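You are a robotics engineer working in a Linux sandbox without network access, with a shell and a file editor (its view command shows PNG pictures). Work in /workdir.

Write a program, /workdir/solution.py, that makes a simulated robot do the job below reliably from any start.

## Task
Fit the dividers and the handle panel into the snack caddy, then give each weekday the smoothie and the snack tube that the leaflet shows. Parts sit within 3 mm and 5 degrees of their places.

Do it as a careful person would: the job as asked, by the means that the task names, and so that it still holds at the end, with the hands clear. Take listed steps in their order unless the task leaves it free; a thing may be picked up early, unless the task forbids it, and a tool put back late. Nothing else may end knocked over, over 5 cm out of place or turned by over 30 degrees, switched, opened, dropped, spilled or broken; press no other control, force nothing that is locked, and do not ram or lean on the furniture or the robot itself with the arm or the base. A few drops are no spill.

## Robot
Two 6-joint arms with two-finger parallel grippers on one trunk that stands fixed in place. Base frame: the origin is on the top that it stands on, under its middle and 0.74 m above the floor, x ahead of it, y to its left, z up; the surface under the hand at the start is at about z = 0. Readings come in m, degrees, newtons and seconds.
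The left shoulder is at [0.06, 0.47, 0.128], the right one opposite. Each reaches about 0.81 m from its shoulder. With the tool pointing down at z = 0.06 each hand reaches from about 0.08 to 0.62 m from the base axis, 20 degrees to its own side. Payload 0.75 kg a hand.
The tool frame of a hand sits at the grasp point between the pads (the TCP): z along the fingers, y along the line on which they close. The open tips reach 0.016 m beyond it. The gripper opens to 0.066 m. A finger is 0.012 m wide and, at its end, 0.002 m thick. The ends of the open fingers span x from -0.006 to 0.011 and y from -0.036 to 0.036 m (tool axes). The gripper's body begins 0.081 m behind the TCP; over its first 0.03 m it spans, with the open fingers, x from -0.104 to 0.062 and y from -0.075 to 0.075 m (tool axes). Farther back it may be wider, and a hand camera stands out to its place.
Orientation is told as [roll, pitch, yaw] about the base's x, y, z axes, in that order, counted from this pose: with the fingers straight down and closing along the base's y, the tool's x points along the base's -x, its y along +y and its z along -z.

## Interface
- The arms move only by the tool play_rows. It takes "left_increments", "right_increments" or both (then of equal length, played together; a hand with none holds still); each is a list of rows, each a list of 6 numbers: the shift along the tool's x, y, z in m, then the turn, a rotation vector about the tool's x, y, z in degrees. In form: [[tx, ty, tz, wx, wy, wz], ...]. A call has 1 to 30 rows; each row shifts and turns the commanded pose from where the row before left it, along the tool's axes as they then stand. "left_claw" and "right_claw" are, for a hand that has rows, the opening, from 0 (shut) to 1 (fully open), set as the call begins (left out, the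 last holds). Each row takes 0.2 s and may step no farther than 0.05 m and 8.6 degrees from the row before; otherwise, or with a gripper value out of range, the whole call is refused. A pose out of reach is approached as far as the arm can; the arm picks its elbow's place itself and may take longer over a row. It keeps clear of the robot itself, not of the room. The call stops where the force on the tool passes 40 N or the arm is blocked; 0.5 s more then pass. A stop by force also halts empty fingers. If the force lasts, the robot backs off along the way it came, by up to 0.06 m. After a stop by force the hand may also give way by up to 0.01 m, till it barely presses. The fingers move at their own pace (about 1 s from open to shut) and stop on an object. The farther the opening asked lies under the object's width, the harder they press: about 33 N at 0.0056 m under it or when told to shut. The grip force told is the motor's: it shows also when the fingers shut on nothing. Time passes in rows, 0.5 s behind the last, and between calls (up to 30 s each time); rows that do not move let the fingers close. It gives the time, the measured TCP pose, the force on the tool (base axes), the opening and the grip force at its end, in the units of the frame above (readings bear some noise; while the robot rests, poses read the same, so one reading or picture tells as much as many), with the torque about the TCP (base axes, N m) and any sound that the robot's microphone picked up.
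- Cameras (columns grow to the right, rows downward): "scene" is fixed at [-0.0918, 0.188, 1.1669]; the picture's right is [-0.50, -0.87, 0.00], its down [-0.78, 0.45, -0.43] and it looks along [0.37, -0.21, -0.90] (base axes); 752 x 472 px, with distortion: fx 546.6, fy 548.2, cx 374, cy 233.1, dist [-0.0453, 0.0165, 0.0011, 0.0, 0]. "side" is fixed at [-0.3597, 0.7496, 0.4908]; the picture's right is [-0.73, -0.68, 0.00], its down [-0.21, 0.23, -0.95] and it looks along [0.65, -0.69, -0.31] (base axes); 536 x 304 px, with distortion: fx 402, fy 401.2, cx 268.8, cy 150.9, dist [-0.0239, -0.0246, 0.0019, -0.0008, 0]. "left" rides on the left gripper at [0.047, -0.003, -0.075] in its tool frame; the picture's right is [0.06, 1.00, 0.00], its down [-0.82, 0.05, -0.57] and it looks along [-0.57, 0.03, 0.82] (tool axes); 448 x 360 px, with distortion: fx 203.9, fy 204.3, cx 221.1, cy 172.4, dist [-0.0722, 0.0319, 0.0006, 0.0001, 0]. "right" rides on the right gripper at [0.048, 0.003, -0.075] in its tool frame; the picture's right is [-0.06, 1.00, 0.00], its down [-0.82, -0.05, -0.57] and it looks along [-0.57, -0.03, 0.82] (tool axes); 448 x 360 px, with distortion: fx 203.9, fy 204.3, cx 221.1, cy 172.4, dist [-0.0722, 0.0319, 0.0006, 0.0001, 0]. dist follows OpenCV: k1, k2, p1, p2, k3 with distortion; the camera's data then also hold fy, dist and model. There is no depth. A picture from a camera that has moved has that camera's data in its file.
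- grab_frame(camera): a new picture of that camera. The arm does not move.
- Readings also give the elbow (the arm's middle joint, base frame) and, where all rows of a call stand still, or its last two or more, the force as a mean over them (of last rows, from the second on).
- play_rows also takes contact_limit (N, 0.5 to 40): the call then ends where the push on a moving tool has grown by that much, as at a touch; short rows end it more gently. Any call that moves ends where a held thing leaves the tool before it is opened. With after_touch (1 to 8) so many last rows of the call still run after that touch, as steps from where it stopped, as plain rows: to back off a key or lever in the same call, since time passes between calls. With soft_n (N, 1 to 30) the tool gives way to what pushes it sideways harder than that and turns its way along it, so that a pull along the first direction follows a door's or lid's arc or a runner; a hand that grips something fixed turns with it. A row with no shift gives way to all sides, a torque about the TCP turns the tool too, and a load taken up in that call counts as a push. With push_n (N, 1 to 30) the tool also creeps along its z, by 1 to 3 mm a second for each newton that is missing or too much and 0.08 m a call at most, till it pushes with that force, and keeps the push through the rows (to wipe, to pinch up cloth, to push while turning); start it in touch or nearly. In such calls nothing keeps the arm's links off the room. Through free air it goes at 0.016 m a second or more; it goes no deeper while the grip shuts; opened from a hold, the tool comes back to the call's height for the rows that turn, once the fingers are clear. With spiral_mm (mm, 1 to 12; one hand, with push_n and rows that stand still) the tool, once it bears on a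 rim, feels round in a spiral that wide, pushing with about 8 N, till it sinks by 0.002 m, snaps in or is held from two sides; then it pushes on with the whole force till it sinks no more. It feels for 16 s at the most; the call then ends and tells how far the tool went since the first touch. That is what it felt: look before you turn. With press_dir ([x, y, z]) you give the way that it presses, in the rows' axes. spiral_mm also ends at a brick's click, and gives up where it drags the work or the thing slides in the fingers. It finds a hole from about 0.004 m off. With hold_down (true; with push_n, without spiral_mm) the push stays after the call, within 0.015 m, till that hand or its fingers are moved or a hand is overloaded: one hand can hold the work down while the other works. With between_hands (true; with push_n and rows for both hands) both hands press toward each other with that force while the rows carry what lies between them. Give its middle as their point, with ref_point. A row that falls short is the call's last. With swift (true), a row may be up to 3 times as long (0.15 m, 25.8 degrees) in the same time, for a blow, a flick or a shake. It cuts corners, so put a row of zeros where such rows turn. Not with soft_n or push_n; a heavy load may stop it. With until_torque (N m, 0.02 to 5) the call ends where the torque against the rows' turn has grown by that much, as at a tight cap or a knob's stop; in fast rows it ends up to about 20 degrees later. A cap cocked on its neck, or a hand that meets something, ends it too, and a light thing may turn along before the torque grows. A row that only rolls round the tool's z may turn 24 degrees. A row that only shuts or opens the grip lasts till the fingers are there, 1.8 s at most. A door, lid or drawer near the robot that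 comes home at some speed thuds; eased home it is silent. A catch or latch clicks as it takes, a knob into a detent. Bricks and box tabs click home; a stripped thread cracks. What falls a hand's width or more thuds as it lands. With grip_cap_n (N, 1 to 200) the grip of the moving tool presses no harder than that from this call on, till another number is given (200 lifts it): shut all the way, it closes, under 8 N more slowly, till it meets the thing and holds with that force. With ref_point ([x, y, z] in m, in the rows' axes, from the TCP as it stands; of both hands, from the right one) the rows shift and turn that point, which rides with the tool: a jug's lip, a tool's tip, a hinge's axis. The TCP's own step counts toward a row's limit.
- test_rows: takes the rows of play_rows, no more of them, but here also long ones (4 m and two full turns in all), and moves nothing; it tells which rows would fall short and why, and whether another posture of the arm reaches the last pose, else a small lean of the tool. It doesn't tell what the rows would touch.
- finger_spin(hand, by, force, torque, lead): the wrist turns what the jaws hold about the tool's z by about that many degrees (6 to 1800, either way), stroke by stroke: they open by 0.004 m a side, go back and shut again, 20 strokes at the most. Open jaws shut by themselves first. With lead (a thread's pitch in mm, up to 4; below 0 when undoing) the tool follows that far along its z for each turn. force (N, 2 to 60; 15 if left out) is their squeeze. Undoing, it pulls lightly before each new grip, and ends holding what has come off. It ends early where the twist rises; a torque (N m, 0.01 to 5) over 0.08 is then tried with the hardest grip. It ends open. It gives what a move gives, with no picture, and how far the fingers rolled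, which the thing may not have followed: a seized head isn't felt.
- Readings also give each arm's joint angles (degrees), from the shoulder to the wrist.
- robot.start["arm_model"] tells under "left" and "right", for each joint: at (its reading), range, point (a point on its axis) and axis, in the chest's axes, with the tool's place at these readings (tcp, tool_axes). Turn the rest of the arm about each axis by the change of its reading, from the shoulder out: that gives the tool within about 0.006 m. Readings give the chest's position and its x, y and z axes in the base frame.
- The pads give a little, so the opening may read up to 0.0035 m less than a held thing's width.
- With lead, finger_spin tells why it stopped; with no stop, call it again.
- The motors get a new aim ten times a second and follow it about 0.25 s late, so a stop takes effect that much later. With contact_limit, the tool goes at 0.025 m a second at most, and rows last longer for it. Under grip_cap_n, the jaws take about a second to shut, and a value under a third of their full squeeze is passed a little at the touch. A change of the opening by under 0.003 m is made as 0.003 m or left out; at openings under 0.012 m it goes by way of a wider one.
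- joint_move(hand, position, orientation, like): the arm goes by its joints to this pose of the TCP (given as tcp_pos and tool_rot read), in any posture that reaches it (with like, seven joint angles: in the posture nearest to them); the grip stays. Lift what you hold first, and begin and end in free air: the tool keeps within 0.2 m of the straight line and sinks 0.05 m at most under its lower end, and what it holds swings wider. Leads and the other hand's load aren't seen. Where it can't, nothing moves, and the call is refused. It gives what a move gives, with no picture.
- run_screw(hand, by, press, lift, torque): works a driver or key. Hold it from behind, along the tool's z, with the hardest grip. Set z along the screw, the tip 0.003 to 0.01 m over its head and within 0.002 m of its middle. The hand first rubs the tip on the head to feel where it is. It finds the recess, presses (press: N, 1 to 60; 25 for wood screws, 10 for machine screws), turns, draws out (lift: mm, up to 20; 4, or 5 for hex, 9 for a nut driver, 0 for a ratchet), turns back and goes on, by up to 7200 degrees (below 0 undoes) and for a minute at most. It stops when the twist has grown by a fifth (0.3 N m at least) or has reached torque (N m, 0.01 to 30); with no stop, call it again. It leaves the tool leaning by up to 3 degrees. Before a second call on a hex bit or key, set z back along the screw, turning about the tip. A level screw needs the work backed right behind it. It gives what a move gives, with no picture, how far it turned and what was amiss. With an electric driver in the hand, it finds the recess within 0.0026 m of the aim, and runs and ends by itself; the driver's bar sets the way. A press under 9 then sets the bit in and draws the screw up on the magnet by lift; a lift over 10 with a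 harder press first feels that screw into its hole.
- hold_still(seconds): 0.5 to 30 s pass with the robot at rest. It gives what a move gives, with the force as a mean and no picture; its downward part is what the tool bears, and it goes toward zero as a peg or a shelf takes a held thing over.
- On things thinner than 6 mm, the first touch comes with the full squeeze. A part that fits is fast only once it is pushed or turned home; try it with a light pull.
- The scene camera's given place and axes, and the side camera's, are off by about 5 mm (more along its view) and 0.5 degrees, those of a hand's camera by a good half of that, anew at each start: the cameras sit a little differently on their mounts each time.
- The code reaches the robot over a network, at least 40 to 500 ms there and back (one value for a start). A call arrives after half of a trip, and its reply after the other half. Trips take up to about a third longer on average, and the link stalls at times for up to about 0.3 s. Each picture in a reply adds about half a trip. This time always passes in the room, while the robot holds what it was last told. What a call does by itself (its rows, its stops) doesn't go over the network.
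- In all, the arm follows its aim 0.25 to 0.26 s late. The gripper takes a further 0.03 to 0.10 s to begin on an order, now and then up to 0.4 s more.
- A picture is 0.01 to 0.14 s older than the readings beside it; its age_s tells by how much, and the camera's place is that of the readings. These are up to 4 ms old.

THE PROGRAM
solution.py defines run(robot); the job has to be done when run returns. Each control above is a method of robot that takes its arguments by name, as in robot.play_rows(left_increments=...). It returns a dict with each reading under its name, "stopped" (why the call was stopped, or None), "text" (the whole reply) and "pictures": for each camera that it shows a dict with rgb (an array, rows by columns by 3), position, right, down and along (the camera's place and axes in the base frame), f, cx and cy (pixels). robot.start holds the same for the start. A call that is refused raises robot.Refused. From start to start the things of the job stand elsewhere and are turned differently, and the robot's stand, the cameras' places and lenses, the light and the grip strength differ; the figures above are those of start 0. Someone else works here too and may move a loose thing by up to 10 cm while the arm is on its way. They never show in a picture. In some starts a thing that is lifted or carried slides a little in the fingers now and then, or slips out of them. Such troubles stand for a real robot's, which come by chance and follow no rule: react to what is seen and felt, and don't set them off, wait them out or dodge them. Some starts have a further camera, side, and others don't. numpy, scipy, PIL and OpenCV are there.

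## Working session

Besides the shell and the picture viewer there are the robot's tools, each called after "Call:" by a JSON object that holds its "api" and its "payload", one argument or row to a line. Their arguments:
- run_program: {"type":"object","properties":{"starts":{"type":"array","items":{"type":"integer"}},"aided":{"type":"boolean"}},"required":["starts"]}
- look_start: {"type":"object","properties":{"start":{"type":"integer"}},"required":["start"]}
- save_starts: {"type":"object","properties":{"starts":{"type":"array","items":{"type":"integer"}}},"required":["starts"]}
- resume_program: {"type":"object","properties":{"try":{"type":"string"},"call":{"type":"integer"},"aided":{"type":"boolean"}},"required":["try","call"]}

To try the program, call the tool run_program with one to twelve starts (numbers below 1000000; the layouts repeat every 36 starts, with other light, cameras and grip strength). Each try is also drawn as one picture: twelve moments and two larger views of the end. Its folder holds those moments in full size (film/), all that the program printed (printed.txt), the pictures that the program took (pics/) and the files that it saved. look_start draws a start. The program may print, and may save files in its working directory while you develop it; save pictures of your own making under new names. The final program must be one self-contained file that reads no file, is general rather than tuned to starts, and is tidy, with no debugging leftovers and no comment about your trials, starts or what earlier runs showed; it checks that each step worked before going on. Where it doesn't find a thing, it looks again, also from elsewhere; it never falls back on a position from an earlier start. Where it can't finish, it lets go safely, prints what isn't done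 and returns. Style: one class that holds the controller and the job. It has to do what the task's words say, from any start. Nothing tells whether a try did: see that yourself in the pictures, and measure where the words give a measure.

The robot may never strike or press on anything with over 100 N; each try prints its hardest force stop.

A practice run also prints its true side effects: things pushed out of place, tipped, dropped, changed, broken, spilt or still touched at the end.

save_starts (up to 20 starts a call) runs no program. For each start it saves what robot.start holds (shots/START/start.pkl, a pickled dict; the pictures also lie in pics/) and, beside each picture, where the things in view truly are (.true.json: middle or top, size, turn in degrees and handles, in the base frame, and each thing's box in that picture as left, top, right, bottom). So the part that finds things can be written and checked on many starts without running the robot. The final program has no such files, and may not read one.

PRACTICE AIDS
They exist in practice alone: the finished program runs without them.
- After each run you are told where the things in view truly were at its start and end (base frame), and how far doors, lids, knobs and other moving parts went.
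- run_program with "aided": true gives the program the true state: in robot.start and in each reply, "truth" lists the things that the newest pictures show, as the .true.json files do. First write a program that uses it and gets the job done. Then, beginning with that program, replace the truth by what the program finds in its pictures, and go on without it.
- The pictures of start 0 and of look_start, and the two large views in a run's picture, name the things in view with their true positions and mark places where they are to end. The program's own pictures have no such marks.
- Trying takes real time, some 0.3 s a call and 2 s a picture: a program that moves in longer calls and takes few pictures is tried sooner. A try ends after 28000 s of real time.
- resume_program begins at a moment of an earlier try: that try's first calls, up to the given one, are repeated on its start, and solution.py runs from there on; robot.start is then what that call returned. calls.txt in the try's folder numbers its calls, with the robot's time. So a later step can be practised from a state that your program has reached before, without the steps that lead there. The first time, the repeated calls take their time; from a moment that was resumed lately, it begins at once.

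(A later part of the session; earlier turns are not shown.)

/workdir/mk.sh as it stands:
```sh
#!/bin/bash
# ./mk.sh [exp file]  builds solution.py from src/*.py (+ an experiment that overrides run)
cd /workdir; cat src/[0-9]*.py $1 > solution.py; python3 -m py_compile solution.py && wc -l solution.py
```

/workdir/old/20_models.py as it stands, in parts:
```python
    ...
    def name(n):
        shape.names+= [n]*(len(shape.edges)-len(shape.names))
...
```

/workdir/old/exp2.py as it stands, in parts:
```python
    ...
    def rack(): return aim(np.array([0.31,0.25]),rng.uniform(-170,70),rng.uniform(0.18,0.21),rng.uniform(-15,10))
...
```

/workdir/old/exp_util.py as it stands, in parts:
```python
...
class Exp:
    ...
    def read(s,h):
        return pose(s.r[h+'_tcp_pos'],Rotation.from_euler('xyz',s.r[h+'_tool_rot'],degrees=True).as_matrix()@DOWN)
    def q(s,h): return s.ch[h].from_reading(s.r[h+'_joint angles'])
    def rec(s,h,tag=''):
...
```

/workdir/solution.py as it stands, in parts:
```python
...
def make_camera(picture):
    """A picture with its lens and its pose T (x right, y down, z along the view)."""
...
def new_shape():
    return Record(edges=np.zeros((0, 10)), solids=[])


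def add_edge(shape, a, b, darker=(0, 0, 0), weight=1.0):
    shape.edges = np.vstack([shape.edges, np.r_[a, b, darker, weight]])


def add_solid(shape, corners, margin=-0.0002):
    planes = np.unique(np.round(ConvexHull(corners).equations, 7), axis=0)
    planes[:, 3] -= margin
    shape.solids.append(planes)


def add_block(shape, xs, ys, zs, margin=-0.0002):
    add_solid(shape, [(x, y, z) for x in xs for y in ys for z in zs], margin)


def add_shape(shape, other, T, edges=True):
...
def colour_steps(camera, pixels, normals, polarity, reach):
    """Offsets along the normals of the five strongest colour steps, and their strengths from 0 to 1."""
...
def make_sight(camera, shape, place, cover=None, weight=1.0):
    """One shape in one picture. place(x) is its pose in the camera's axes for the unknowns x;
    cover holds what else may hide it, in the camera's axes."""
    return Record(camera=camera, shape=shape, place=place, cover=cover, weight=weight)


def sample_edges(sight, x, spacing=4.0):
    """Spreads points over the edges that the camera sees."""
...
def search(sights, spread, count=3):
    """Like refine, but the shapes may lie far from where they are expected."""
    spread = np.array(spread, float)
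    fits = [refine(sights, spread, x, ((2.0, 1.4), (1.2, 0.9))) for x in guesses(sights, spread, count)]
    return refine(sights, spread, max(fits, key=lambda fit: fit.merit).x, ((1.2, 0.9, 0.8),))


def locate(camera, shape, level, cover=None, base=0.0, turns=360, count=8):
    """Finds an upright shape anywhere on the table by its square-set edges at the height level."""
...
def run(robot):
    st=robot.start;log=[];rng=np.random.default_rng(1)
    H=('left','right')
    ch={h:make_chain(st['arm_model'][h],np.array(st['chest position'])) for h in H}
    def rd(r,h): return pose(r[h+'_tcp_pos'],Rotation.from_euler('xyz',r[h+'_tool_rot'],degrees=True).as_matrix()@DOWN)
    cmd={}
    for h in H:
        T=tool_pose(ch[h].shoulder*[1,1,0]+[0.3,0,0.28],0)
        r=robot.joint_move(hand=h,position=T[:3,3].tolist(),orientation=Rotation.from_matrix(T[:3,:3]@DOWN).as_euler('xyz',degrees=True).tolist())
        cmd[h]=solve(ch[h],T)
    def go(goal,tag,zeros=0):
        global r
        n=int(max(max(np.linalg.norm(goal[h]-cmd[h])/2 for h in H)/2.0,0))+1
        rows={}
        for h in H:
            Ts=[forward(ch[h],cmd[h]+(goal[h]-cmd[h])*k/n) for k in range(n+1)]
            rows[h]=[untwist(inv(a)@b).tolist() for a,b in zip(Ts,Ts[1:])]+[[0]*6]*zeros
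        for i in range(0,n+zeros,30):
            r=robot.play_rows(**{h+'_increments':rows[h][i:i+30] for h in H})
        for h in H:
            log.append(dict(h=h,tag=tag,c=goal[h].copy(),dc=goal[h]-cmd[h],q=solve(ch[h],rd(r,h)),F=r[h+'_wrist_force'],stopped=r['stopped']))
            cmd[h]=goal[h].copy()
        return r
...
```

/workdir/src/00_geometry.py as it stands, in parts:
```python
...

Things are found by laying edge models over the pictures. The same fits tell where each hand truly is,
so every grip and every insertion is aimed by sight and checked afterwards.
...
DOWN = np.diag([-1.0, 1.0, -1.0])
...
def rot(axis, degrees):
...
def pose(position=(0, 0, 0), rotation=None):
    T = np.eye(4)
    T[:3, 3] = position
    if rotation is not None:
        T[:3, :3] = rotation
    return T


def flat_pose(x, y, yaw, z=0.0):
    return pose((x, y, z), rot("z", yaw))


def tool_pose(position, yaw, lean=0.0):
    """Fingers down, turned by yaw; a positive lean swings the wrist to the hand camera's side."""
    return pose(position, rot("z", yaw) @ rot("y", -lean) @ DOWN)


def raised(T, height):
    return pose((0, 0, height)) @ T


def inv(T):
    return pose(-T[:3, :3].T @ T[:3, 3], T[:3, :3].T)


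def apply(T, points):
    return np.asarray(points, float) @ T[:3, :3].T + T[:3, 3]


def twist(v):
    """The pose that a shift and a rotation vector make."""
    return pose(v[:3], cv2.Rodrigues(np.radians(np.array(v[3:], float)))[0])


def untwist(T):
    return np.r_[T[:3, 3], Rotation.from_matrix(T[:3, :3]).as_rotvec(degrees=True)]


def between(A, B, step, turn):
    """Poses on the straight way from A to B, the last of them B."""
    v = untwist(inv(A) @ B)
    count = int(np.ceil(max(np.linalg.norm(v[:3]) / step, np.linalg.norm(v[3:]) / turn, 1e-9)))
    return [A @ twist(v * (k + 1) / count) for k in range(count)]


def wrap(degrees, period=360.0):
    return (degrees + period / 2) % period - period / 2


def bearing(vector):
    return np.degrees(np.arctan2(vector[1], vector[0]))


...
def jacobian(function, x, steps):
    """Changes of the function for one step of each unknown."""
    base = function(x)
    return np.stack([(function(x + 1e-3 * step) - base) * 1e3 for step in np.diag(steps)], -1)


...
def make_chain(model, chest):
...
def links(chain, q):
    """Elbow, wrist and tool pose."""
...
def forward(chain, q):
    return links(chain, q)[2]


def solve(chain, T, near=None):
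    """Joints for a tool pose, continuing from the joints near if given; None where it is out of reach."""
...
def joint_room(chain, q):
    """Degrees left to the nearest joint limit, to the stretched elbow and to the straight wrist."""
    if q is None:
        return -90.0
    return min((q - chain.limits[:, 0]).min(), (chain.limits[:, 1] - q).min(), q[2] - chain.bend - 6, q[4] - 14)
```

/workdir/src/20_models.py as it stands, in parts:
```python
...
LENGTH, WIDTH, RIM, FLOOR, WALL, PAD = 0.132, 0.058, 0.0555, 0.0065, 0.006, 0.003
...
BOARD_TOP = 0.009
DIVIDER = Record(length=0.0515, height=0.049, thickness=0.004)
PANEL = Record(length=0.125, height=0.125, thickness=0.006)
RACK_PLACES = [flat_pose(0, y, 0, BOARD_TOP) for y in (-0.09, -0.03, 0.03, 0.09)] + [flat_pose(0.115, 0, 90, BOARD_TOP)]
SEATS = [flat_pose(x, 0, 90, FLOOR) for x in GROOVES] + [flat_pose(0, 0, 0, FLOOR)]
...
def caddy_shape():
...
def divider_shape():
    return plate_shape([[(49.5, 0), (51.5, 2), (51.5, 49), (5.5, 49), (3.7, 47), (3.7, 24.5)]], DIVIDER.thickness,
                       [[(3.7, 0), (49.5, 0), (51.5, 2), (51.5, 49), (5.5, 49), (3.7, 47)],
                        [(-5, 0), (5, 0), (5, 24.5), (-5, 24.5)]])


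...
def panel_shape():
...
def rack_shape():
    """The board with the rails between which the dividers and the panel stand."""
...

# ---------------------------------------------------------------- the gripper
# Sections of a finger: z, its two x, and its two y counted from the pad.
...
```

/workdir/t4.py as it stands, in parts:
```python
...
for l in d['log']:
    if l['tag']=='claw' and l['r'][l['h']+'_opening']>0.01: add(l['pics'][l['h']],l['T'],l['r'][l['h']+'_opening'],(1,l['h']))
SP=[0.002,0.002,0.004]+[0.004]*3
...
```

```bash
cd /workdir
python3 - <<'EOF'
import re
s=open('src/00_geometry.py').read()
s+='''

def give(chain, q):
    """For each joint, how far it sags under the arm's weight and how far its friction lets it trail."""
    elbow, wrist, T = links(chain, q)
    outward = rot("z", q[0])[:, 0]
    upper, fore, hand = np.diff([chain.shoulder, elbow, wrist, T[:3, 3]], axis=0) @ outward
    sag = np.array([0, 2.85 * upper + 2 * fore + 1.1 * hand, 2 * fore + 1.1 * hand, 0, 1.8 * hand, 0])
    return sag, np.array([0.3, 0.17 + 0.45 * abs(sag[1]), 0.42, 0.15, 0.12, 0.3])


def reach(chain, T, room=3.0):
    """Joints for a tool pose that lies comfortably within reach, else None."""
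    q = solve(chain, T)
    return q if joint_room(chain, q) >= room else None


def straight_way(chain, q, T, step, turn=4.0):
    """Joints along the straight way from the joints q to the tool pose T, as far as it is within reach."""
    way = [q]
    for goal in between(forward(chain, q), T, step, turn):
        q = solve(chain, goal, q)
        if joint_room(chain, q) < -4:
            break
        way.append(q)
    return way


def swung_way(a, b, step=5.0):
    return list(np.linspace(a, b, int(np.linalg.norm((b - a) * [1, 1, 1, 0.6, 0.6, 0.6]) / step) + 2))


def way_aloft(chain, q, height):
    """Straight up as far as the arm reaches, then on to the height by swinging the shoulder back."""
    way, T = [q], forward(chain, q)
    while T[2, 3] < height - 1e-4 and len(way) < 40:
        higher = solve(chain, raised(T, min(0.02, height - T[2, 3])), way[-1])
        way.append(higher if joint_room(chain, higher) > 3 else way[-1] - [0, 2.0, 0, 0, 0, 0])
        T = forward(chain, way[-1])
    return way
'''
open('src/00_geometry.py','w').write(s)
s=open('src/20_models.py').read()
i=s.index('# ---------------------------------------------------------------- the gripper')
s=s[:i]+'''# ---------------------------------------------------------------- the robot
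# Sections of a finger: z, its two x, and its two y counted from the pad.

FULL_OPENING, TIP = 0.066, 0.016
FINGER = ((TIP, -0.003, 0.009, 0.0, 0.0015), (-0.025, -0.018, 0.021, 0.004, 0.024),
          (-0.04, -0.026, 0.029, 0.005, 0.026), (-0.065, -0.022, 0.025, 0.006, 0.026))
GRIPPER_BLOCKS = (((-0.03, 0.03), (-0.075, 0.075), (-0.09, -0.063)), ((-0.112, -0.03), (-0.03, 0.03), (-0.125, -0.081)),
                  ((-0.04, 0.04), (-0.04, 0.04), (-0.23, -0.09)), ((0.03, 0.062), (-0.012, 0.012), (-0.087, -0.064)))


@lru_cache(None)
def gripper_shape(millimetres, body=True, margin=0.0):
    """The fingers at an opening, with or without the gripper's body."""
    shape, gap = new_shape(), millimetres / 2000
    for side in (-1, 1):
        for sections in (FINGER[:2], FINGER[1:]):
            add_solid(shape, [(x, side * (gap + y), z) for z, x0, x1, y0, y1 in sections
                              for x in (x0, x1) for y in (y0, y1)], margin)
    for block in GRIPPER_BLOCKS if body else ():
        add_block(shape, *block, margin)
    return shape


def finger_edges(opening):
    """The edges by which a hand's camera knows its own fingers."""
    shape = new_shape()
    for side in (-1, 1):
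        near, far = (0.00836, side * (opening / 2 + 0.0002), 0.0158), (-0.0017, side * (opening / 2 + 0.0002), 0.0158)
        add_edge(shape, near, far, darker=(0, side, 0), weight=3)
        add_edge(shape, far, (-0.02374, side * (opening / 2 + 0.00628), -0.045), darker=(0, side, 0))
        add_edge(shape, np.add(near, (0, side * 0.0004, 0)), (0.01348, side * (opening / 2 + 0.01478), -0.012),
                 darker=(0, 0, -1))
    return shape


def arm_shape(chain, q, opening):
    """A whole arm with its foot, a little thicker than it is."""
    elbow, wrist, T = links(chain, q)
    shape = add_shape(new_shape(), gripper_shape(round(opening * 1000), margin=0.005), T)
    box = np.array([(x, y, z) for x in (-1, 1) for y in (-1, 1) for z in (-1, 1)]) @ rot("z", q[0]).T
    for a, b, half in ((chain.shoulder * [1, 1, 0.4], chain.shoulder, 0.065), (chain.shoulder, elbow, 0.05),
                       (elbow, wrist, 0.04)):
        add_solid(shape, np.vstack([a + half * box, b + half * box]))
    return shape


def ring(radius, z, count=16):
    angles = np.linspace(0, 2 * np.pi, count, endpoint=False)
    return np.c_[radius * np.cos(angles), radius * np.sin(angles), np.full(count, z)]


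def edge_points(shape, spacing=0.006):
    return np.vstack([np.linspace(e[:3], e[3:6], int(np.linalg.norm(e[3:6] - e[:3]) / spacing) + 2) for e in shape.edges])


def gripper_gap(T, opening, points):
    """How far the gripper at the pose T stays from the points and from the table."""
    local = apply(inv(T), points)
    local = local[(abs(local - (-0.025, 0, -0.107)) < (0.11, 0.1, 0.145)).all(1)]
    solids = gripper_shape(round(opening * 1000)).solids
    gaps = [(local @ planes[:, :3].T + planes[:, 3]).max(1).min() for planes in solids] if len(local) else []
    corners = [(x, y, z) for xs, ys, zs in GRIPPER_BLOCKS for x in xs for y in ys for z in zs]
    return min(0.022, apply(T, corners)[:, 2].min() - BOARD_TOP, *gaps)
'''
open('src/20_models.py','w').write(s)
EOF
cat > src/50_robot.py <<'EOF'


# ---------------------------------------------------------------- the estimate
# One Kalman filter holds how the joints' readings and the cameras' mounts err, where the caddy and the rack stand,
# and how a held thing sits in the fingers. "slack" is the part of a joint's error that changes as it moves.

HANDS = ("left", "right")
SLACK = np.array([0.12, 0.15, 0.15, 0.45, 0.45, 0.5])
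ARM_SPREADS = {"": (0.8, 0.8, 0.8, 1.7, 1.7, 2.7), " slack": SLACK, " mount": (0.002, 0.002, 0.004, 0.25, 0.25, 0.25),
               " load": (0.001, 0.001, 0.001, 1, 1, 1)}
SPREADS = {hand + part: spread for hand in HANDS for part, spread in ARM_SPREADS.items()}
SPREADS.update(scene=(0.006, 0.006, 0.01, 0.6, 0.6, 0.6), caddy=(0.05, 0.05, 5), rack=(0.05, 0.05, 5))
SCALE = np.concatenate(list(SPREADS.values()))
SLOT = dict(zip(SPREADS, np.split(np.arange(len(SCALE)), np.cumsum([len(s) for s in SPREADS.values()]))))
MODEL_ERROR = np.array([0.0002, 0.0002, 0.0003, 0.12, 0.12, 0.08])
GOOD_SCORE = 0.45


class Trouble(Exception):
    pass


class CaddyJob:
    """Controls both arms and does the job with them."""

    def __init__(self, robot):
        self.robot, self.reading = robot, robot.start
        self.x, self.cov = np.zeros(len(SCALE)), np.diag(SCALE ** 2)
        self.arms = {}
        for hand in HANDS:
            chain = make_chain(robot.start["arm_model"][hand], np.array(robot.start["chest position"]))
            self.arms[hand] = Record(chain=chain, q=solve(chain, self.read_pose(hand)), command=None, held=None,
                                     mount=inv(self.read_pose(hand)) @ make_camera(robot.start["pictures"][hand]).T,
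                                     lead=np.zeros((6, 2)), lead_cov=np.tile(np.diag([0.04, 0.015]), (6, 1, 1)))
        self.scene = make_camera(robot.start["pictures"]["scene"]).T
        self.parts = [Record(name="divider" if index < 4 else "handle panel", size=DIVIDER if index < 4 else PANEL,
                             shape=divider_shape() if index < 4 else panel_shape(), on="rack", T=place)
                      for index, place in enumerate(RACK_PLACES)]
        self.items, self.room = [], np.vstack([ring(0.05, z) for z in np.arange(0, 0.5, 0.02)])

    # ------------------------------------------------------------ where things are

    def read_pose(self, hand):
        turn = Rotation.from_euler("xyz", self.reading[hand + "_tool_rot"], degrees=True)
        return pose(self.reading[hand + "_tcp_pos"], turn.as_matrix() @ DOWN)

    def opening(self, hand):
        return max(self.reading[hand + "_opening"], 0.0)

    def joints(self, hand, x=None):
        x = self.x if x is None else x
        return self.arms[hand].q + x[SLOT[hand]] + x[SLOT[hand + " slack"]]

    def frame(self, name, x=None):
        """The pose of a tool, a held thing ("left load"), a camera ("left camera"), the caddy, the rack or the table."""
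        x = self.x if x is None else x
        owner, _, part = name.partition(" ")
        if owner in HANDS:
            arm = self.arms[owner]
            T = forward(arm.chain, self.joints(owner, x))
            if part == "camera":
                return T @ arm.mount @ twist(x[SLOT[owner + " mount"]])
            return T @ twist(x[SLOT[name]]) if part else T
        if owner == "scene":
            return self.scene @ twist(x[SLOT["scene"]])
        return np.eye(4) if owner == "table" else flat_pose(*x[SLOT[owner]])

    def place(self, thing, x=None):
        return self.frame(thing.on, x) @ thing.T

    def put_on(self, thing, on, T=None):
        """From now on the thing goes with that frame."""
        thing.T, thing.on = inv(self.frame(on)) @ self.place(thing) if T is None else T, on

    def doubt(self, name, spread, value=None):
        """Widens a part of the estimate; with a value, it starts afresh from that."""
        slot = SLOT[name]
        if value is not None:
            self.x[slot], self.cov[slot], self.cov[:, slot] = value, 0, 0
        self.cov[slot, slot] += np.square(spread)

    def obstacles(self, *but):
        """Points on all that a gripper must keep off."""
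        clouds = [apply(self.place(thing), edge_points(thing.shape)) for thing in self.parts + self.items
                  if not thing.on.endswith("load") and not any(thing is other for other in but)]
        if "caddy" not in but:
            clouds.append(apply(self.frame("caddy"), edge_points(caddy_shape())))
        return np.vstack(clouds + [self.room])

    # ------------------------------------------------------------ looking

    def snap(self, name):
        """A new picture, with the robot and what it holds as its cover."""
        camera = make_camera(self.robot.grab_frame(camera=name)["pictures"][name])
        camera.name, camera.T = name + " camera", self.frame(name + " camera")
        return camera

    def cover(self, camera, *but):
        """What may hide something in a picture, in the camera's axes."""
        shape, back = new_shape(), inv(self.frame(camera.name))
        for hand, arm in self.arms.items():
            if camera.name.startswith(hand):
                add_shape(shape, gripper_shape(round(self.opening(hand) * 1000), False, 0.0015), back @ self.frame(hand))
            else:
                add_shape(shape, arm_shape(arm.chain, self.joints(hand), self.opening(hand)), back)
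        for thing in self.parts + self.items:
            if not any(thing is other for other in but):
                add_shape(shape, thing.shape, back @ self.place(thing), edges=False)
        return shape

    def observe(self, camera, shape, where, cover=None, needed=GOOD_SCORE):
        """Fits a shape, which the estimate x puts at where(x), to a picture; a good fit corrects the estimate."""
        def seen(x):
            return inv(self.frame(camera.name, x)) @ where(x)

        expected = seen(self.x)
        H = jacobian(lambda x: untwist(inv(expected) @ seen(x)), self.x, SCALE) / SCALE
        prior = H @ self.cov @ H.T
        wide = 2 * prior + np.diag((2 * MODEL_ERROR) ** 2)
        shrink = np.minimum(1, np.repeat([0.018, 5.0], 3) / np.sqrt(np.diag(wide)))
        root = np.linalg.cholesky(wide * np.outer(shrink, shrink))
        fit = search([make_sight(camera, shape, lambda z: expected @ twist(root @ z), cover)], np.ones(6))
        if fit.score < needed or fit.support < 12:
            return None
        vague = np.linalg.inv(np.linalg.inv(fit.cov) - 0.999 * np.eye(6))
        noise = 3 * root @ vague @ root.T + np.diag(MODEL_ERROR ** 2)
        gain = self.cov @ H.T @ np.linalg.inv(prior + noise)
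        self.x = self.x + gain @ root @ vague @ np.linalg.solve(fit.cov, fit.x)
        keep = np.eye(len(SCALE)) - gain @ H
        self.cov = keep @ self.cov @ keep.T + gain @ noise @ gain.T
        camera.T = self.frame(camera.name)
        return fit

    def look_at(self, name, camera):
        """Fits the caddy or the rack, with the parts that stand in it."""
        shape = add_shape(new_shape(), caddy_shape() if name == "caddy" else rack_shape(), np.eye(4))
        own = [part for part in self.parts if part.on == name]
        for part in own:
            add_shape(shape, part.shape, part.T)
        return self.observe(camera, shape, lambda x: self.frame(name, x), self.cover(camera, *own))

    def find(self, name, camera):
        """Searches the whole table for the caddy or the rack."""
        shape = add_shape(new_shape(), caddy_shape() if name == "caddy" else rack_shape(), np.eye(4))
        own = [part for part in self.parts if part.on == name]
        for part in own:
            add_shape(shape, part.shape, part.T)
        level, turns = (RIM, 180) if name == "caddy" else (BOARD_TOP + DIVIDER.height, 360)
        fit = locate(camera, shape, level, self.cover(camera, *own), turns=turns)
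        if fit.score < GOOD_SCORE:
            return None
        former = self.x[SLOT[name]][2]
        self.doubt(name, SPREADS[name], (*fit.place[:2], former + wrap(fit.place[2] - former, turns)))
        return self.look_at(name, camera)

    def calibrate(self, hand):
        """Finds how a hand's camera sits from where it sees the open fingers."""
        return self.observe(self.snap(hand), finger_edges(self.opening(hand)), lambda x: self.frame(hand, x), needed=0.7)

    # ------------------------------------------------------------ moving

    def take(self, reading):
        """Takes over a new reading; a joint that has moved has a new slack."""
        self.reading = reading
        for hand, arm in self.arms.items():
            q = solve(arm.chain, self.read_pose(hand), arm.q)
            q = np.delete(reading[hand + "_joint angles"], 2) * arm.chain.signs if q is None else q
            keep, slot = np.exp(-abs(q - arm.q) / [10, 10, 10, 3, 3, 3]), SLOT[hand + " slack"]
            self.x[slot] *= keep
            self.cov[slot] *= keep[:, None]
            self.cov[:, slot] *= keep
            self.doubt(hand + " slack", SLACK * np.sqrt(1 - keep ** 2))
            arm.lead_cov += np.diag([0.015, 0.002]) * min(1.0, 0.03 + abs(q - arm.q)[:3].max() / 30)
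            arm.q = q

    def anchor(self, hand, T=None):
        """A move by the joints, after which the commanded pose is known exactly."""
        arm = self.arms[hand]
        T = self.read_pose(hand) if T is None else T
        turn = Rotation.from_matrix(T[:3, :3] @ DOWN).as_euler("xyz", degrees=True)
        like = np.insert(solve(arm.chain, T, arm.q) * arm.chain.signs, 2, 0.0)
        self.take(self.robot.joint_move(hand=hand, position=T[:3, 3].tolist(), orientation=turn.tolist(), like=like.tolist()))
        arm.command, arm.adrift = T, False

    def follow(self, hand, way, opening=None, free=True, **options):
        """Plays a way of true joint angles, leading each joint by its sag and friction.
        In free air, the lead is corrected by how the joints have followed."""
        arm = self.arms[hand]
        error, q, sense, rows = self.joints(hand) - arm.q, arm.q, np.zeros(6), []
        for goal in way:
            moves = abs(goal - error - q) > 0.04
            sense, q = np.where(moves, np.sign(goal - error - q), sense), np.where(moves, goal - error, q)
            sag, band = give(arm.chain, q)
            for aim in between(arm.command, forward(arm.chain, q - sag + arm.lead[:, 0] + sense * (band + arm.lead[:, 1])),
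                               0.048, 8.3):
                rows.append(untwist(inv(arm.command) @ aim).tolist())
                arm.command = aim
        rows.append([0.0] * 6)
        if opening is not None:
            options[hand + "_claw"] = float(np.clip(opening / FULL_OPENING, 0, 1))
        for first in range(0, len(rows), 30):
            self.take(self.robot.play_rows(**{hand + "_increments": rows[first:first + 30]}, **options))
            if self.reading["stopped"]:
                sag, band = give(arm.chain, arm.q)
                arm.command, arm.adrift = forward(arm.chain, arm.q - sag), True
                return False
        miss = q - arm.q
        if free and abs(miss).max() > 2:
            arm.adrift = True
        elif free:
            H = np.c_[np.ones(6), sense]
            spread = np.einsum("jab,jb->ja", arm.lead_cov, H)
            gain = spread * (abs(sense) / ((spread * H).sum(1) + 0.012))[:, None]
            arm.lead += gain * miss[:, None]
            arm.lead_cov -= gain[:, :, None] * spread[:, None, :]
        return True

    def move(self, hand, T, step=0.015, **options):
        """Straight to the tool pose T; gives what is left of the way, in the table's axes."""
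        way = straight_way(self.arms[hand].chain, self.joints(hand), T, step)
        self.follow(hand, way[1:] or way, **options)
        return T[:3, 3] - self.frame(hand)[:3, 3]

    def settle(self, hand, T, tolerance=0.0008, tries=4):
        """Goes on correcting till the tool is at T."""
        for _ in range(tries):
            miss = untwist(inv(T) @ self.frame(hand))
            if max(np.linalg.norm(miss[:3]), np.linalg.norm(miss[3:]) * 0.0015) < tolerance:
                break
            self.move(hand, T)

    def grip(self, hand, opening, force=200):
        """Moves the fingers alone; gives the opening at which they come to rest."""
        self.take(self.robot.play_rows(**{hand + "_increments": [[0.0] * 6], hand + "_claw": min(opening / FULL_OPENING, 1.0)},
                                       grip_cap_n=force))
        return self.opening(hand)

    def travel(self, hand, T, opening=None):
        """Up, over everything on the table and down to the tool pose T."""
        arm = self.arms[hand]
        height = 0.27 if arm.held else 0.19
        goal = solve(arm.chain, T)
        up, down = way_aloft(arm.chain, self.joints(hand), height), way_aloft(arm.chain, goal, height)
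        if arm.adrift:
            self.follow(hand, up, free=False)
            self.anchor(hand)
            up = [self.joints(hand)]
        return self.follow(hand, up[1:] + swung_way(up[-1], down[-1])[1:] + down[-2::-1], opening)

    def park(self, hand):
        shoulder = self.arms[hand].chain.shoulder
        self.travel(hand, tool_pose((shoulder[0] + 0.24, shoulder[1], 0.3), 0, 10))
EOF
cat > src/60_parts.py <<'EOF'

    # ------------------------------------------------------------ moving the caddy

    def wall_grips(self):
        """Tool poses, in the caddy's axes, that pinch one of its walls; the better ones first."""
        middle = WIDTH - (WALL + PAD) / 2
        spots = [(x, side * middle, 0) for x in (0, -0.05, 0.05) for side in (-1, 1)]
        spots += [(side * (LENGTH - WIDTH + middle), y, 90) for y in (-0.026, 0.026) for side in (-1, 1)]
        return [tool_pose((x, y, RIM - 0.008), yaw + flip, lean) for lean in (0, 15, 30, 45) for x, y, yaw in spots
                for flip in (0, 180)]

    def shift_caddy(self, goal):
        """Pinches a wall and slides the caddy to the goal (x, y, yaw)."""
        start = self.x[SLOT["caddy"]].copy()
        stations = [flat_pose(*station) for station in np.linspace(start, goal, 7)]
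        points = self.obstacles("caddy")
        for grip in self.wall_grips():
            for hand, arm in self.arms.items():
                ways = [reach(arm.chain, station @ grip, 5) for station in stations]
                if all(q is not None for q in ways) and abs(np.diff(ways, axis=0)).max() < 60 \
                        and reach(arm.chain, raised(stations[0] @ grip, 0.05)) is not None \
                        and gripper_gap(stations[0] @ grip, 0.03, points) > 0.003:
                    return self.drag(hand, grip, goal)
        return False

    def drag(self, hand, grip, goal):
        arm = self.arms[hand]
        self.travel(hand, raised(self.frame("caddy") @ grip, 0.05), 0.03)
        if not self.look_at("caddy", self.snap(hand)):
            return False
        self.settle(hand, raised(self.frame("caddy") @ grip, 0.035), 0.0015)
        self.move(hand, self.frame("caddy") @ grip)
        if self.grip(hand, 0) < 0.004:
            return False
        start, way = self.x[SLOT["caddy"]].copy(), [self.joints(hand)]
        count = int(max(np.linalg.norm((goal - start)[:2]) / 0.008, abs(goal[2] - start[2]) / 3)) + 2
        for station in np.linspace(start, goal, count)[1:]:
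            way.append(solve(arm.chain, flat_pose(*station) @ grip, way[-1]))
        self.follow(hand, way[1:], free=False)
        T = self.frame(hand) @ inv(grip)
        self.doubt("caddy", (0.005, 0.005, 4), (*T[:2, 3], goal[2] + wrap(bearing(T[:, 0]) - goal[2])))
        self.grip(hand, 0.03)
        self.move(hand, raised(self.frame(hand), 0.05))
        return self.look_at("caddy", self.snap(hand))

    # ------------------------------------------------------------ dividers and panel

    def plate_grips(self, part):
        """Tool poses, in the part's axes, that pinch it by its faces."""
        if part.size is PANEL:
            return [tool_pose((0, 0, PANEL.height - 0.008) + TIP * 0.6 * rot("y", -lean)[:, 2], 0, lean) for lean in (0, 10, 20, 30)]
        return [tool_pose((-0.012, 0, DIVIDER.height - 0.02) + TIP * 0.6 * rot("y", -lean)[:, 2], 0, lean) for lean in (10, 20, 30)]

    def seat_ways(self, part, seat, caddy):
        """The grips and the turned seats with which the left arm reaches a seat."""
        chain = self.arms["left"].chain
        for grip in self.plate_grips(part):
            for turned in (seat, seat @ flat_pose(0, 0, 180)):
                T = caddy @ turned @ grip
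                if reach(chain, T, 4) is not None and reach(chain, raised(T, RIM + 0.012), 4) is not None:
                    yield grip, turned

    def pick_plate(self, part, grip):
        hand, arm = "left", self.arms["left"]
        points = self.obstacles(part)
        options = [part.T @ flat_pose(0, 0, flip) for flip in (0, 180)]
        options = [T for T in options if reach(arm.chain, self.frame(part.on) @ T @ grip) is not None]
        part.T = max(options, key=lambda T: gripper_gap(self.frame(part.on) @ T @ grip, 0.025, points))
        self.travel(hand, raised(self.place(part) @ grip, 0.06), 0.025)
        self.look_at("rack", self.snap(hand))
        self.settle(hand, raised(self.place(part) @ grip, 0.035), 0.0015)
        self.look_at("rack", self.snap(hand))
        self.move(hand, self.place(part) @ grip)
        self.settle(hand, self.place(part) @ grip)
        width = self.grip(hand, 0)
        held = inv(self.frame(hand)) @ self.place(part)
        square = untwist(held @ grip) * [1, 0, 1, 0, 1, 0]
        self.doubt(hand + " load", (0.001, 0.0002, 0.001, 0.2, 1, 0.2), np.zeros(6))
        self.put_on(part, hand + " load", twist(square) @ inv(grip))
        arm.held = part
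        self.move(hand, raised(self.frame(hand), 0.03), 0.008, free=False)
        return width

    def over(self, hand, seat, height):
        """The tool pose that puts the held thing that high over its seat in the caddy."""
        return raised(self.frame("caddy") @ seat, height) @ inv(self.place(self.arms[hand].held)) @ self.frame(hand)

    def seat_plate(self, part, seat):
        hand, arm = "left", self.arms["left"]
        depth = RIM - FLOOR
        self.travel(hand, self.over(hand, seat, depth + 0.012))
        for attempt in range(5):
            self.doubt("caddy", (0.001, 0.001, 0.5))
            self.look_at("caddy", self.snap(hand))
            self.settle(hand, self.over(hand, seat, depth + 0.004))
            self.look_at("caddy", self.snap(hand))
            self.settle(hand, self.over(hand, seat, depth + 0.003), 0.0006)
            left = self.move(hand, self.over(hand, seat, depth - 0.008), 0.002, free=False)
            if left[2] > -0.004:
                break
            self.move(hand, self.over(hand, seat, depth + 0.006), free=False)
        left = self.move(hand, self.over(hand, seat, -0.002), 0.004, free=False)
        self.grip(hand, 0.02)
        arm.held = None
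        self.put_on(part, "caddy", seat)
        self.move(hand, raised(self.frame(hand), 0.05))
        self.doubt("caddy", (0.002, 0.002, 1))
        self.look_at("caddy", self.snap(hand))

    def assembly_place(self):
        """The nearest place for the caddy at which the left arm reaches all seats."""
        now = self.x[SLOT["caddy"]]
        shifts = np.array([(x, y, yaw) for x in np.arange(-0.15, 0.06, 0.015) for y in np.arange(-0.03, 0.16, 0.015)
                           for yaw in np.arange(-90, 91, 10.0)])
        points = np.vstack([self.room, apply(self.frame("rack"), edge_points(rack_shape()))])
        points = points[points[:, 2] < 0.03]
        for shift in sorted(shifts, key=lambda s: np.linalg.norm(s * [1, 1, 0.0015])):
            if all(next(self.seat_ways(part, seat, flat_pose(*now + shift)), None) for part, seat in zip(self.parts[::-1], SEATS[::-1])) \
                    and all((abs(apply(inv(flat_pose(*now + shift * share)), points))[:, :2] - (LENGTH, WIDTH)).max(1).min() > 0.008 * share
                            for share in (1, 0.75, 0.5, 0.25)):
                return now + shift
EOF
cat > exp/dbg.py <<'EOF'


import pickle, time
np.set_printoptions(precision=2,suppress=True,linewidth=200)
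def _overlay(cam,sight,x,s=1.5):
    im=np.clip((cam.rgb[...,::-1]/255.)**0.75*255,0,255).astype(np.uint8)
    im=cv2.resize(im,None,fx=s,fy=s,interpolation=cv2.INTER_CUBIC)
    sample_edges(sight,x);o,st=colour_steps(cam,sight.pixels,sight.normals,sight.polarity,3)
    for p,m in zip(sight.pixels,(st*np.exp(-0.5*(o/0.9)**2)).max(1)):
        cv2.circle(im,tuple((((p+0.5)*s-0.5)*8).astype(int)),6,(0,255,0) if m>0.4 else (0,0,255),-1,cv2.LINE_AA,3)
    return im
class Dbg(CaddyJob):
    n=0;verbose=True;truth=None
    def log(self,*a): print('%5.0f'%self.reading['time_s'],*a,flush=True)
    def snap(self,name):
        r=self.robot.grab_frame(camera=name);self.truth=r.get('truth')
        class R:
            def grab_frame(s,camera): return r
        robot,self.robot=self.robot,R()
        c=super().snap(name);self.robot=robot
        self.n+=1;c.n=self.n
        pickle.dump(dict(pic=r['pictures'][name],name=name,truth=self.truth,state={k:v for k,v in self.__dict__.items() if k not in('robot','reading')},reading={k:v for k,v in self.reading.items() if k not in('pictures',)}),open('s%03d.pkl'%self.n,'wb'))
        return c
    def observe(self,camera,shape,where,cover=None,*a,**k):
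        before=inv(self.frame(camera.name))@where(self.x)
        fit=super().observe(camera,shape,where,cover,*a,**k)
        after=inv(self.frame(camera.name))@where(self.x)
        d=untwist(inv(before)@after)
        self.log('  obs',camera.n,camera.name,'score %.2f sup %d'%(fit.score,fit.support) if fit else 'FAILED',(d[:3]*1e3).round(1),d[3:].round(1))
        cv2.imwrite('o%03d_%d.jpg'%(camera.n,len(shape.edges)),_overlay(camera,make_sight(camera,shape,lambda v:after,cover),np.zeros(1)))
        return fit
    def follow(self,hand,way,*a,**k):
        T=forward(self.arms[hand].chain,way[-1]);e=self.joints(hand)-self.arms[hand].q
        ok=super().follow(hand,way,*a,**k)
        N=forward(self.arms[hand].chain,self.arms[hand].q+e)
        if self.verbose or not ok: self.log('  go',hand,len(way),(T[:3,3]*1e3).round(0),'miss',((N[:3,3]-T[:3,3])*1e3).round(1),untwist(inv(T)@N)[3:].round(1),'F',self.reading[hand+'_wrist_force'],'' if ok else self.reading['text'][:300])
        return ok
    def grip(self,hand,*a,**k):
        w=super().grip(hand,*a,**k);self.log('  grip',a,k,'->',w,self.reading[hand+'_grip_force']);return w
EOF
cat > exp/e2.py <<'EOF'

def run(robot):
    j=Dbg(robot)
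    for h in HANDS:
        j.anchor(h);j.park(h);j.calibrate(h)
    cam=j.snap('scene')
    j.doubt('caddy',(0,0,0),(2,2,0));j.doubt('rack',(0,0,0),(2,2,0))
    j.find('rack',cam);j.find('caddy',cam)
    j.log('caddy',j.x[SLOT['caddy']],'rack',j.x[SLOT['rack']])
    for k in range(3):
        goal=j.assembly_place();j.log('goal',goal-j.x[SLOT['caddy']])
        if np.linalg.norm((goal-j.x[SLOT['caddy']])*[1,1,0.0015])<0.004: break
        goal=goal+np.r_[0.012*(j.arms['left'].chain.shoulder[:2]-goal[:2])/0.5,0]
        j.log('shift',bool(j.shift_caddy(goal)),j.x[SLOT['caddy']]-goal)
    j.park('right')
    for part,seat in zip(j.parts,SEATS):
        grip,turned=next(j.seat_ways(part,seat,j.frame('caddy')))
        j.log('PICK',j.pick_plate(part,grip))
        j.log('SEAT');j.seat_plate(part,turned)
    j.park('left')
    j.log('offsets',j.x[SLOT['left']],j.arms['left'].lead.T)
EOF
cat exp/dbg.py exp/e2.py > exp/_e.py; ./mk.sh exp/_e.py
```

```text
1054 solution.py
```

Call:
{"api": "run_program", "payload": {
  "starts": [0],
  "aided": true
}}

```text
start 0: the program ran to its end; ended at 272 s after 160 calls; force stops 0; side effects: none; picture: runs/009_start0/film.png
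truly, at the start (base frame, m): snack caddy middle [0.218, -0.07, 0.028], turned 13.0 degrees; divider middle [0.293, 0.342, 0.034], turned 0.0 degrees; divider middle [0.293, 0.282, 0.034], turned 0.0 degrees; divider middle [0.293, 0.222, 0.034], turned 0.0 degrees; divider middle [0.293, 0.162, 0.034], turned 0.0 degrees; handle panel middle [0.408, 0.252, 0.072], turned -90.0 degrees; strawberry smoothie middle [0.408, -0.315, 0.059], turned -105.0 degrees; mango smoothie middle [0.417, -0.169, 0.05], turned 98.0 degrees; blueberry smoothie middle [0.331, -0.337, 0.059], turned -11.0 degrees; strawberry smoothie middle [0.478, -0.554, 0.02], turned 3.0 degrees; mango smoothie middle [0.408, -0.381, 0.059], turned -69.0 degrees; raisin tube middle [0.171, -0.257, 0.018], turned -91.0 degrees; pistachio tube middle [0.272, -0.426, 0.05], turned -71.0 degrees; apricot tube middle [0.071, -0.334, 0.041], turned 2.0 degrees; cashew tube middle [0.342, -0.241, 0.05], turned 7.0 degrees; almond tube middle [0.432, -0.23, 0.05], turned -101.0 degrees
truly, at the end (base frame, m): snack caddy middle [0.214, -0.058, 0.028], turned 3.0 degrees; divider middle [0.29, -0.053, 0.031], turned -87.0 degrees; divider middle [0.24, -0.056, 0.031], turned -87.0 degrees; divider middle [0.19, -0.059, 0.031], turned -87.0 degrees; divider middle [0.14, -0.062, 0.031], turned -87.0 degrees; handle panel middle [0.214, -0.058, 0.069], turned -177.0 degrees; strawberry smoothie middle [0.408, -0.315, 0.059], turned -105.0 degrees; mango smoothie middle [0.417, -0.169, 0.05], turned 98.0 degrees; blueberry smoothie middle [0.331, -0.337, 0.059], turned -11.0 degrees; strawberry smoothie middle [0.478, -0.554, 0.02], turned 3.0 degrees; mango smoothie middle [0.408, -0.381, 0.059],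 turned -69.0 degrees; raisin tube middle [0.171, -0.257, 0.018], turned -91.0 degrees; pistachio tube middle [0.272, -0.426, 0.05], turned -71.0 degrees; apricot tube middle [0.071, -0.334, 0.041], turned 2.0 degrees; cashew tube middle [0.342, -0.241, 0.05], turned 7.0 degrees; almond tube middle [0.432, -0.23, 0.05], turned -101.0 degrees
0.1  0.1 -0.5] F [1.8, -14.3, 3.3] 
  236   go left 1 [214. -57. 186.] miss [-0.4  0.9  0.6] [-0.2  0.1 -0.4] F [-2.1, 11.5, -5.1] 
  237   go left 1 [214. -57. 186.] miss [-0.3  0.2 -0.9] [-0.3  0.1  0.3] F [-2.3, 11.7, -3.7] 
  238   go left 1 [214. -57. 186.] miss [0.1 0.1 1.5] [-0.2  0.  -0. ] F [0.6, -6.3, 0.9] 
  238   obs 29 left camera score 0.78 sup 271 [ 0.   0.1 -0.2] [ 0.  -0.  -0.1]
  239   go left 1 [213. -57. 185.] miss [ 0.5 -1.1 -0.3] [ 0.1 -0.  -0.1] F [3.1, -15.3, 3.6] 
  241   go left 1 [213. -57. 185.] miss [ 0.5 -1.1 -0.3] [ 0.1 -0.  -0.1] F [2.4, -13.4, 2.8] 
  242   go left 1 [213. -57. 185.] miss [ 0.5 -1.1 -0.3] [ 0.1 -0.  -0.1] F [2.3, -14.1, 3.4] 
  243   go left 1 [213. -57. 185.] miss [ 0.4 -0.7 -0.6] [-0.   0.   0.2] F [2.3, -12.8, 2.4] 
  245   go left 6 [213. -57. 174.] miss [-0.3  0.2  4.8] [ 0.6 -0.1 -0.3] F [0.1, -12.0, 4.7] 
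  246   go left 1 [213. -57. 188.] miss [-0.  -1.3  1.4] [ 0.1 -0.1  0.1] F [-1.8, 10.7, -3.9] 
  246   obs 30 left camera score 0.77 sup 275 [ 0.2 -0.   0.1] [-0. -0.  0.]
  248   go left 1 [213. -57. 186.] miss [-0.  -1.  -1.4] [ 0.2 -0.1  0.2] F [2.2, -13.7, 2.8] 
  249   go left 1 [213. -57. 186.] miss [1.1 0.9 4.6] [ 0.3  0.1 -0.3] F [-2.0, 7.3, -3.5] 
  250   go left 1 [213. -57. 186.] miss [ 1.4  0.6 -2.1] [-0.3  0.1  0.2] F [-0.4, -0.4, 0.4] 
  251   go left 1 [213. -57. 186.] miss [1.2 0.5 2.1] [ 0.1  0.1 -0.4] F [2.1, -4.1, -1.9] 
  251   obs 31 left camera score 0.78 sup 268 [-0.6  0.5 -0.8] [ 0.1  0.1 -0. ]
  253   go left 1 [213. -57. 185.] miss [0.5 0.1 4.4] [ 0.4 -0.1  0.1] F [1.1, -5.1, 2.0] 
  254   go left 1 [213. -57. 185.] miss [ 0.2  0.6 -4.2] [-0.9  0.   0.3] F [-1.4, 12.1, -4.1] 
  255   go left 1 [213. -57. 185.] miss [ 0.4 -0.4 -1.7] [-0.1 -0.   0.1] F [1.7, -12.0, 1.8] 
  256   go left 1 [213. -57. 185.] miss [0.2 0.3 2.5] [ 0.1  0.  -0.1] F [0.9, -1.2, -3.5] 
  258   go left 7 [213. -57. 174.] miss [0.4 0.7 3.5] [ 0.4 -0.1 -0.2] F [1.4, -11.2, 3.6] 
  262   go left 12 [213. -57. 131.] miss [ 0.1 -0.4  3.9] [ 0.7  0.1 -0.2] F [0.5, -0.5, 3.4] 
  263   grip (0.02,) {} -> 0.02 0.0
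  265   go left 4 [214. -57. 181.] miss [-0.  -1.1  2.9] [ 0.4 -0.  -0.2] F [-2.6, 10.9, -3.9] 
  265   obs 32 left camera score 0.83 sup 400 [ 3.4 -1.3  0.9] [-0.3 -0.2 -0.2]
  272   go left 29 [300. 470. 300.] miss [-2.3 -2.1 -3.5] [-0.1 -0.  -0.3] F [2.5, -0.2, 3.2] 
  272 offsets [-0.68  0.04  0.11  1.37 -2.44 -2.34] [[ 0.44 -0.35  0.61  0.11 -0.35  0.31]
 [-0.02 -0.07 -0.03 -0.04 -0.08  0.03]]
```

```bash
cd /workdir; head -75 runs/009_start0/printed.txt | cut -c1-130
```

```text
    3   go left 6 [300. 470. 300.] miss [0.4 1.3 1.4] [ 0.  -0.2  0.2] F [3.8, 0.4, 2.8] 
    3   obs 1 left camera score 0.98 sup 130 [-0.4 -3.   4.3] [0.  0.1 0.3]
    7   go right 6 [ 300. -470.  300.] miss [-1.2 -0.2  0.2] [-0.1 -0.1  0.3] F [2.7, 0.3, 2.7] 
    7   obs 2 right camera score 0.96 sup 135 [-0.6  5.9 -0.1] [-0.1 -0.1 -0.3]
    7   obs 3 scene camera score 0.76 sup 249 [-0.1  0.1  7.3] [ 0.3 -0.2  0.1]
    7   obs 3 scene camera score 0.80 sup 164 [ 0.3 -0.3  0.6] [-0.  -0.1  0. ]
    7 caddy [ 0.22 -0.06 12.78] rack [ 0.29  0.26 -0.  ]
    7 goal [ -0.   0. -10.]
   14   go right 22 [ 230. -116.   98.] miss [-0.2  2.5  0.1] [ 0.1 -0.1 -0.2] F [0.4, 0.4, 1.5] 
   14   obs 4 right camera score 0.74 sup 266 [-3.2 -8.   2.1] [-0.4  1.7 -2.6]
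   16   go right 2 [ 233. -120.   82.] miss [-0.3  0.1  0.8] [ 0.1 -0.3 -0.3] F [-0.3, 0.1, 1.3] 
   18   go right 3 [ 233. -120.   48.] miss [ 0.5 -0.9  2.2] [-0.1  0.1  0.2] F [-0.5, 1.8, 2.0] 
   19   grip (0,) {} -> 0.0086 32.7
   21   go right 4 [ 217. -105.   48.] miss [ 1.4 -1.   0.4] [ 0.1 -0.  -0.4] F [-1.6, -6.5, 0.6] 
   22   grip (0.03,) {} -> 0.0296 0.0
   24   go right 4 [ 217. -105.   97.] miss [ 0.  -0.  -2.8] [0.3 0.1 0. ] F [0.0, 0.2, -2.5] 
   24   obs 5 right camera score 0.83 sup 212 [-0.9  0.7  0.2] [0.4 0.2 0.5]
   24 shift True [ 0.   -0.    0.92]
   24 goal [-0.  0.  0.]
   30   go right 23 [ 300. -470.  300.] miss [-0.8 -0.1 -0.2] [ 0. -0. -0.] F [3.1, 1.0, 2.0] 
   35   go left 21 [282. 164. 107.] miss [-2.9  0.8  0. ] [-0.  -0.1 -0.1] F [0.3, -0.3, 3.3] 
   35   obs 6 left camera score 0.77 sup 317 [-2.1  9.1  2.3] [ 2.   1.8 -0.6]
   37   go left 2 [286. 163.  82.] miss [-2.6 -0.8 -1.4] [-0.   0.1 -0.1] F [-0.2, 0.0, 1.5] 
   38   go left 1 [286. 163.  82.] miss [-1.3 -0.7  0.4] [-0.1  0.  -0. ] F [-1.6, 2.8, -2.0] 
   39   go left 1 [286. 163.  82.] miss [ 0.4 -0.   0.4] [ 0.  -0.1  0.1] F [0.6, -1.7, 0.0] 
   39   obs 7 left camera score 0.79 sup 306 [-0.2  0.7 -0. ] [ 0.1  0.1 -0.1]
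   41   go left 3 [286. 163.  47.] miss [-0.5 -0.3 -1.7] [-0.1  0.2 -0.1] F [0.8, -1.0, 2.2] 
   42   go left 1 [286. 163.  47.] miss [ 0.6  0.6 -0.2] [-0.1 -0.3 -0.1] F [2.5, -4.4, -1.2] 
   43   go left 1 [286. 163.  47.] miss [ 0.1  0.  -0. ] [ 0.1 -0.1 -0.1] F [-1.9, 1.8, -1.8] 
   45   grip (0,) {} -> 0.0028 32.7
   46   go left 4 [286. 163.  77.] miss [ 0.  -0.7  1.5] [0.  0.1 0. ] F [-0.2, -0.9, -3.5] 
   46 PICK 0.0028
   46 SEAT
   55   go left 34 [142. -45. 106.] miss [-0.3  0.5  0.6] [ 0.  -0.2  0.3] F [0.0, -0.5, 2.3] 
   55   obs 8 left camera score 0.71 sup 225 [0.  1.4 0.6] [-0.1  0.1 -0.4]
   57   go left 1 [142. -43.  98.] miss [ 0.5 -0.2 -0.9] [ 0.1  0.2 -0.1] F [-0.4, -0.8, 1.0] 
   58   go left 1 [142. -43.  98.] miss [ 0.5 -0.  -1.2] [ 0.1  0.3 -0.1] F [1.5, -4.0, -1.2] 
   59   go left 1 [142. -43.  98.] miss [ 1.2 -0.4  1.6] [-0.2 -0.1 -0.1] F [1.4, -7.5, -1.5] 
   60   go left 1 [142. -43.  98.] miss [ 0.7 -0.2 -1. ] [-0.  -0.2  0. ] F [2.2, -5.8, -0.2] 
   60   obs 9 left camera score 0.70 sup 215 [-0.   0.4 -0.2] [-0.   0.   0.1]
   62   go left 1 [142. -43.  97.] miss [ 0.4 -0.6  0.2] [ 0.  -0.3  0.1] F [0.7, -3.9, -0.1] 
   63   go left 1 [142. -43.  97.] miss [ 0.2  0.4 -2. ] [0.  0.5 0.1] F [-1.5, 8.2, -1.0] 
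   64   go left 1 [142. -43.  97.] miss [ 0.8 -0.9  1.4] [-0.  -0.4 -0.2] F [1.4, -8.6, -1.4] 
   65   go left 1 [142. -43.  97.] miss [-0.   0.3 -1.9] [-0.   0.2 -0.1] F [-1.0, 4.1, 0.0] 
   67   go left 5 [142. -43.  86.] miss [ 0.4 -1.9  0.9] [-0.   0.3 -0.2] F [0.4, -0.6, 1.2] 
   70   go left 11 [142. -43.  43.] miss [ 0.5 -2.   3.9] [ 0.  -0.  -0.2] F [0.3, 0.7, 5.8] 
   72   grip (0.02,) {} -> 0.0198 0.0
   74   go left 4 [143. -44.  96.] miss [-0.4  1.1  1.5] [ 0.1  0.2 -0.1] F [-0.2, -1.4, -3.3] 
   74   obs 10 left camera score 0.66 sup 262 [-0.6 -1.2  0.6] [-0.1  0.4  0.2]
   80   go left 25 [287. 222. 107.] miss [ 1.6 -0.9 -0.5] [ 0.1  0.  -0.3] F [0.0, 0.0, 2.4] 
   80   obs 11 left camera score 0.80 sup 380 [-0.9  0.5 -0.6] [ 0.1  0.2 -0.2]
   82   go left 2 [287. 222.  82.] miss [-0.6 -1.6  1.5] [-0.1  0.  -0.2] F [0.4, -0.5, 2.8] 
   83   go left 1 [287. 222.  82.] miss [-1.3 -0.6  2. ] [ 0.1 -0.1  0.3] F [3.5, -4.7, -0.8] 
   84   go left 1 [287. 222.  82.] miss [-0.9 -1.  -0.1] [ 0.  -0.1  0.4] F [-2.5, 0.5, 0.6] 
   84   obs 12 left camera score 0.79 sup 319 [-0.1  0.1 -0. ] [ 0. -0.  0.]
   86   go left 3 [287. 222.  47.] miss [2.  0.8 2.2] [ 0.  -0.1  0.5] F [-0.5, -1.1, 1.7] 
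   88   go left 1 [287. 222.  47.] miss [ 0.8 -0.1 -0.1] [-0.1 -0.  -0.3] F [1.2, 0.2, 2.7] 
   89   grip (0,) {} -> 0.0028 32.6
   91   go left 4 [288. 222.  77.] miss [-0.1  0.6 -1. ] [-0.2  0.2  0.2] F [-1.0, -1.0, -4.3] 
   91 PICK 0.0028
   91 SEAT
  100   go left 38 [193. -43. 106.] miss [ 1.4 -0.4  0.4] [-0.3 -0.1  0.2] F [-0.4, -0.5, 2.8] 
  100   obs 13 left camera score 0.67 sup 318 [-0.3  0.4  0.5] [0.  0.3 0.1]
  102   go left 1 [194. -43.  98.] miss [ 1.7  0.9 -2. ] [ 0.1  0.4 -0.2] F [-1.5, 3.1, -0.1] 
  103   go left 1 [194. -43.  98.] miss [ 2.   1.5 -3.1] [-0.2  0.4 -0.2] F [2.2, -3.1, -0.7] 
  104   go left 1 [194. -43.  98.] miss [ 0.4 -0.8  1.4] [-0.  -0.3 -0.2] F [1.5, -2.8, -1.7] 
  105   go left 1 [194. -43.  98.] miss [-0.1  0.3 -1.1] [-0.1 -0.2  0.1] F [-0.2, 0.8, 1.0] 
  105   obs 14 left camera score 0.66 sup 314 [-0.4 -0.   0.2] [-0.   0.2  0. ]
  108   go left 6 [195. -43.  86.] miss [-0.5 -1.3  1.4] [-0.1 -0.3  0. ] F [-0.1, -0.7, 1.7] 
  111   go left 12 [195. -43.  43.] miss [-0.8 -1.6  5. ] [-0.2 -0.8 -0. ] F [0.9, 0.4, 4.4] 
  112   grip (0.02,) {} -> 0.0198 0.2
  114   go left 4 [194. -45.  98.] miss [-0.2  1.4 -2.3] [ 0.   0.3 -0.1] F [0.5, -0.6, -2.6] 
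  114   obs 15 left camera score 0.66 sup 378 [-0.7 -1.1  0.1] [ 0.1 -0.2  0.1]
  121   go left 28 [288. 282. 107.] miss [-0.9  1.2  2.5] [ 0.5  0.1 -0.1] F [-0.2, -0.4, 1.5] 
  121   obs 16 left camera score 0.75 sup 248 [-0.9  0.6 -0.6] [ 0.1  0.1 -0.2]
```

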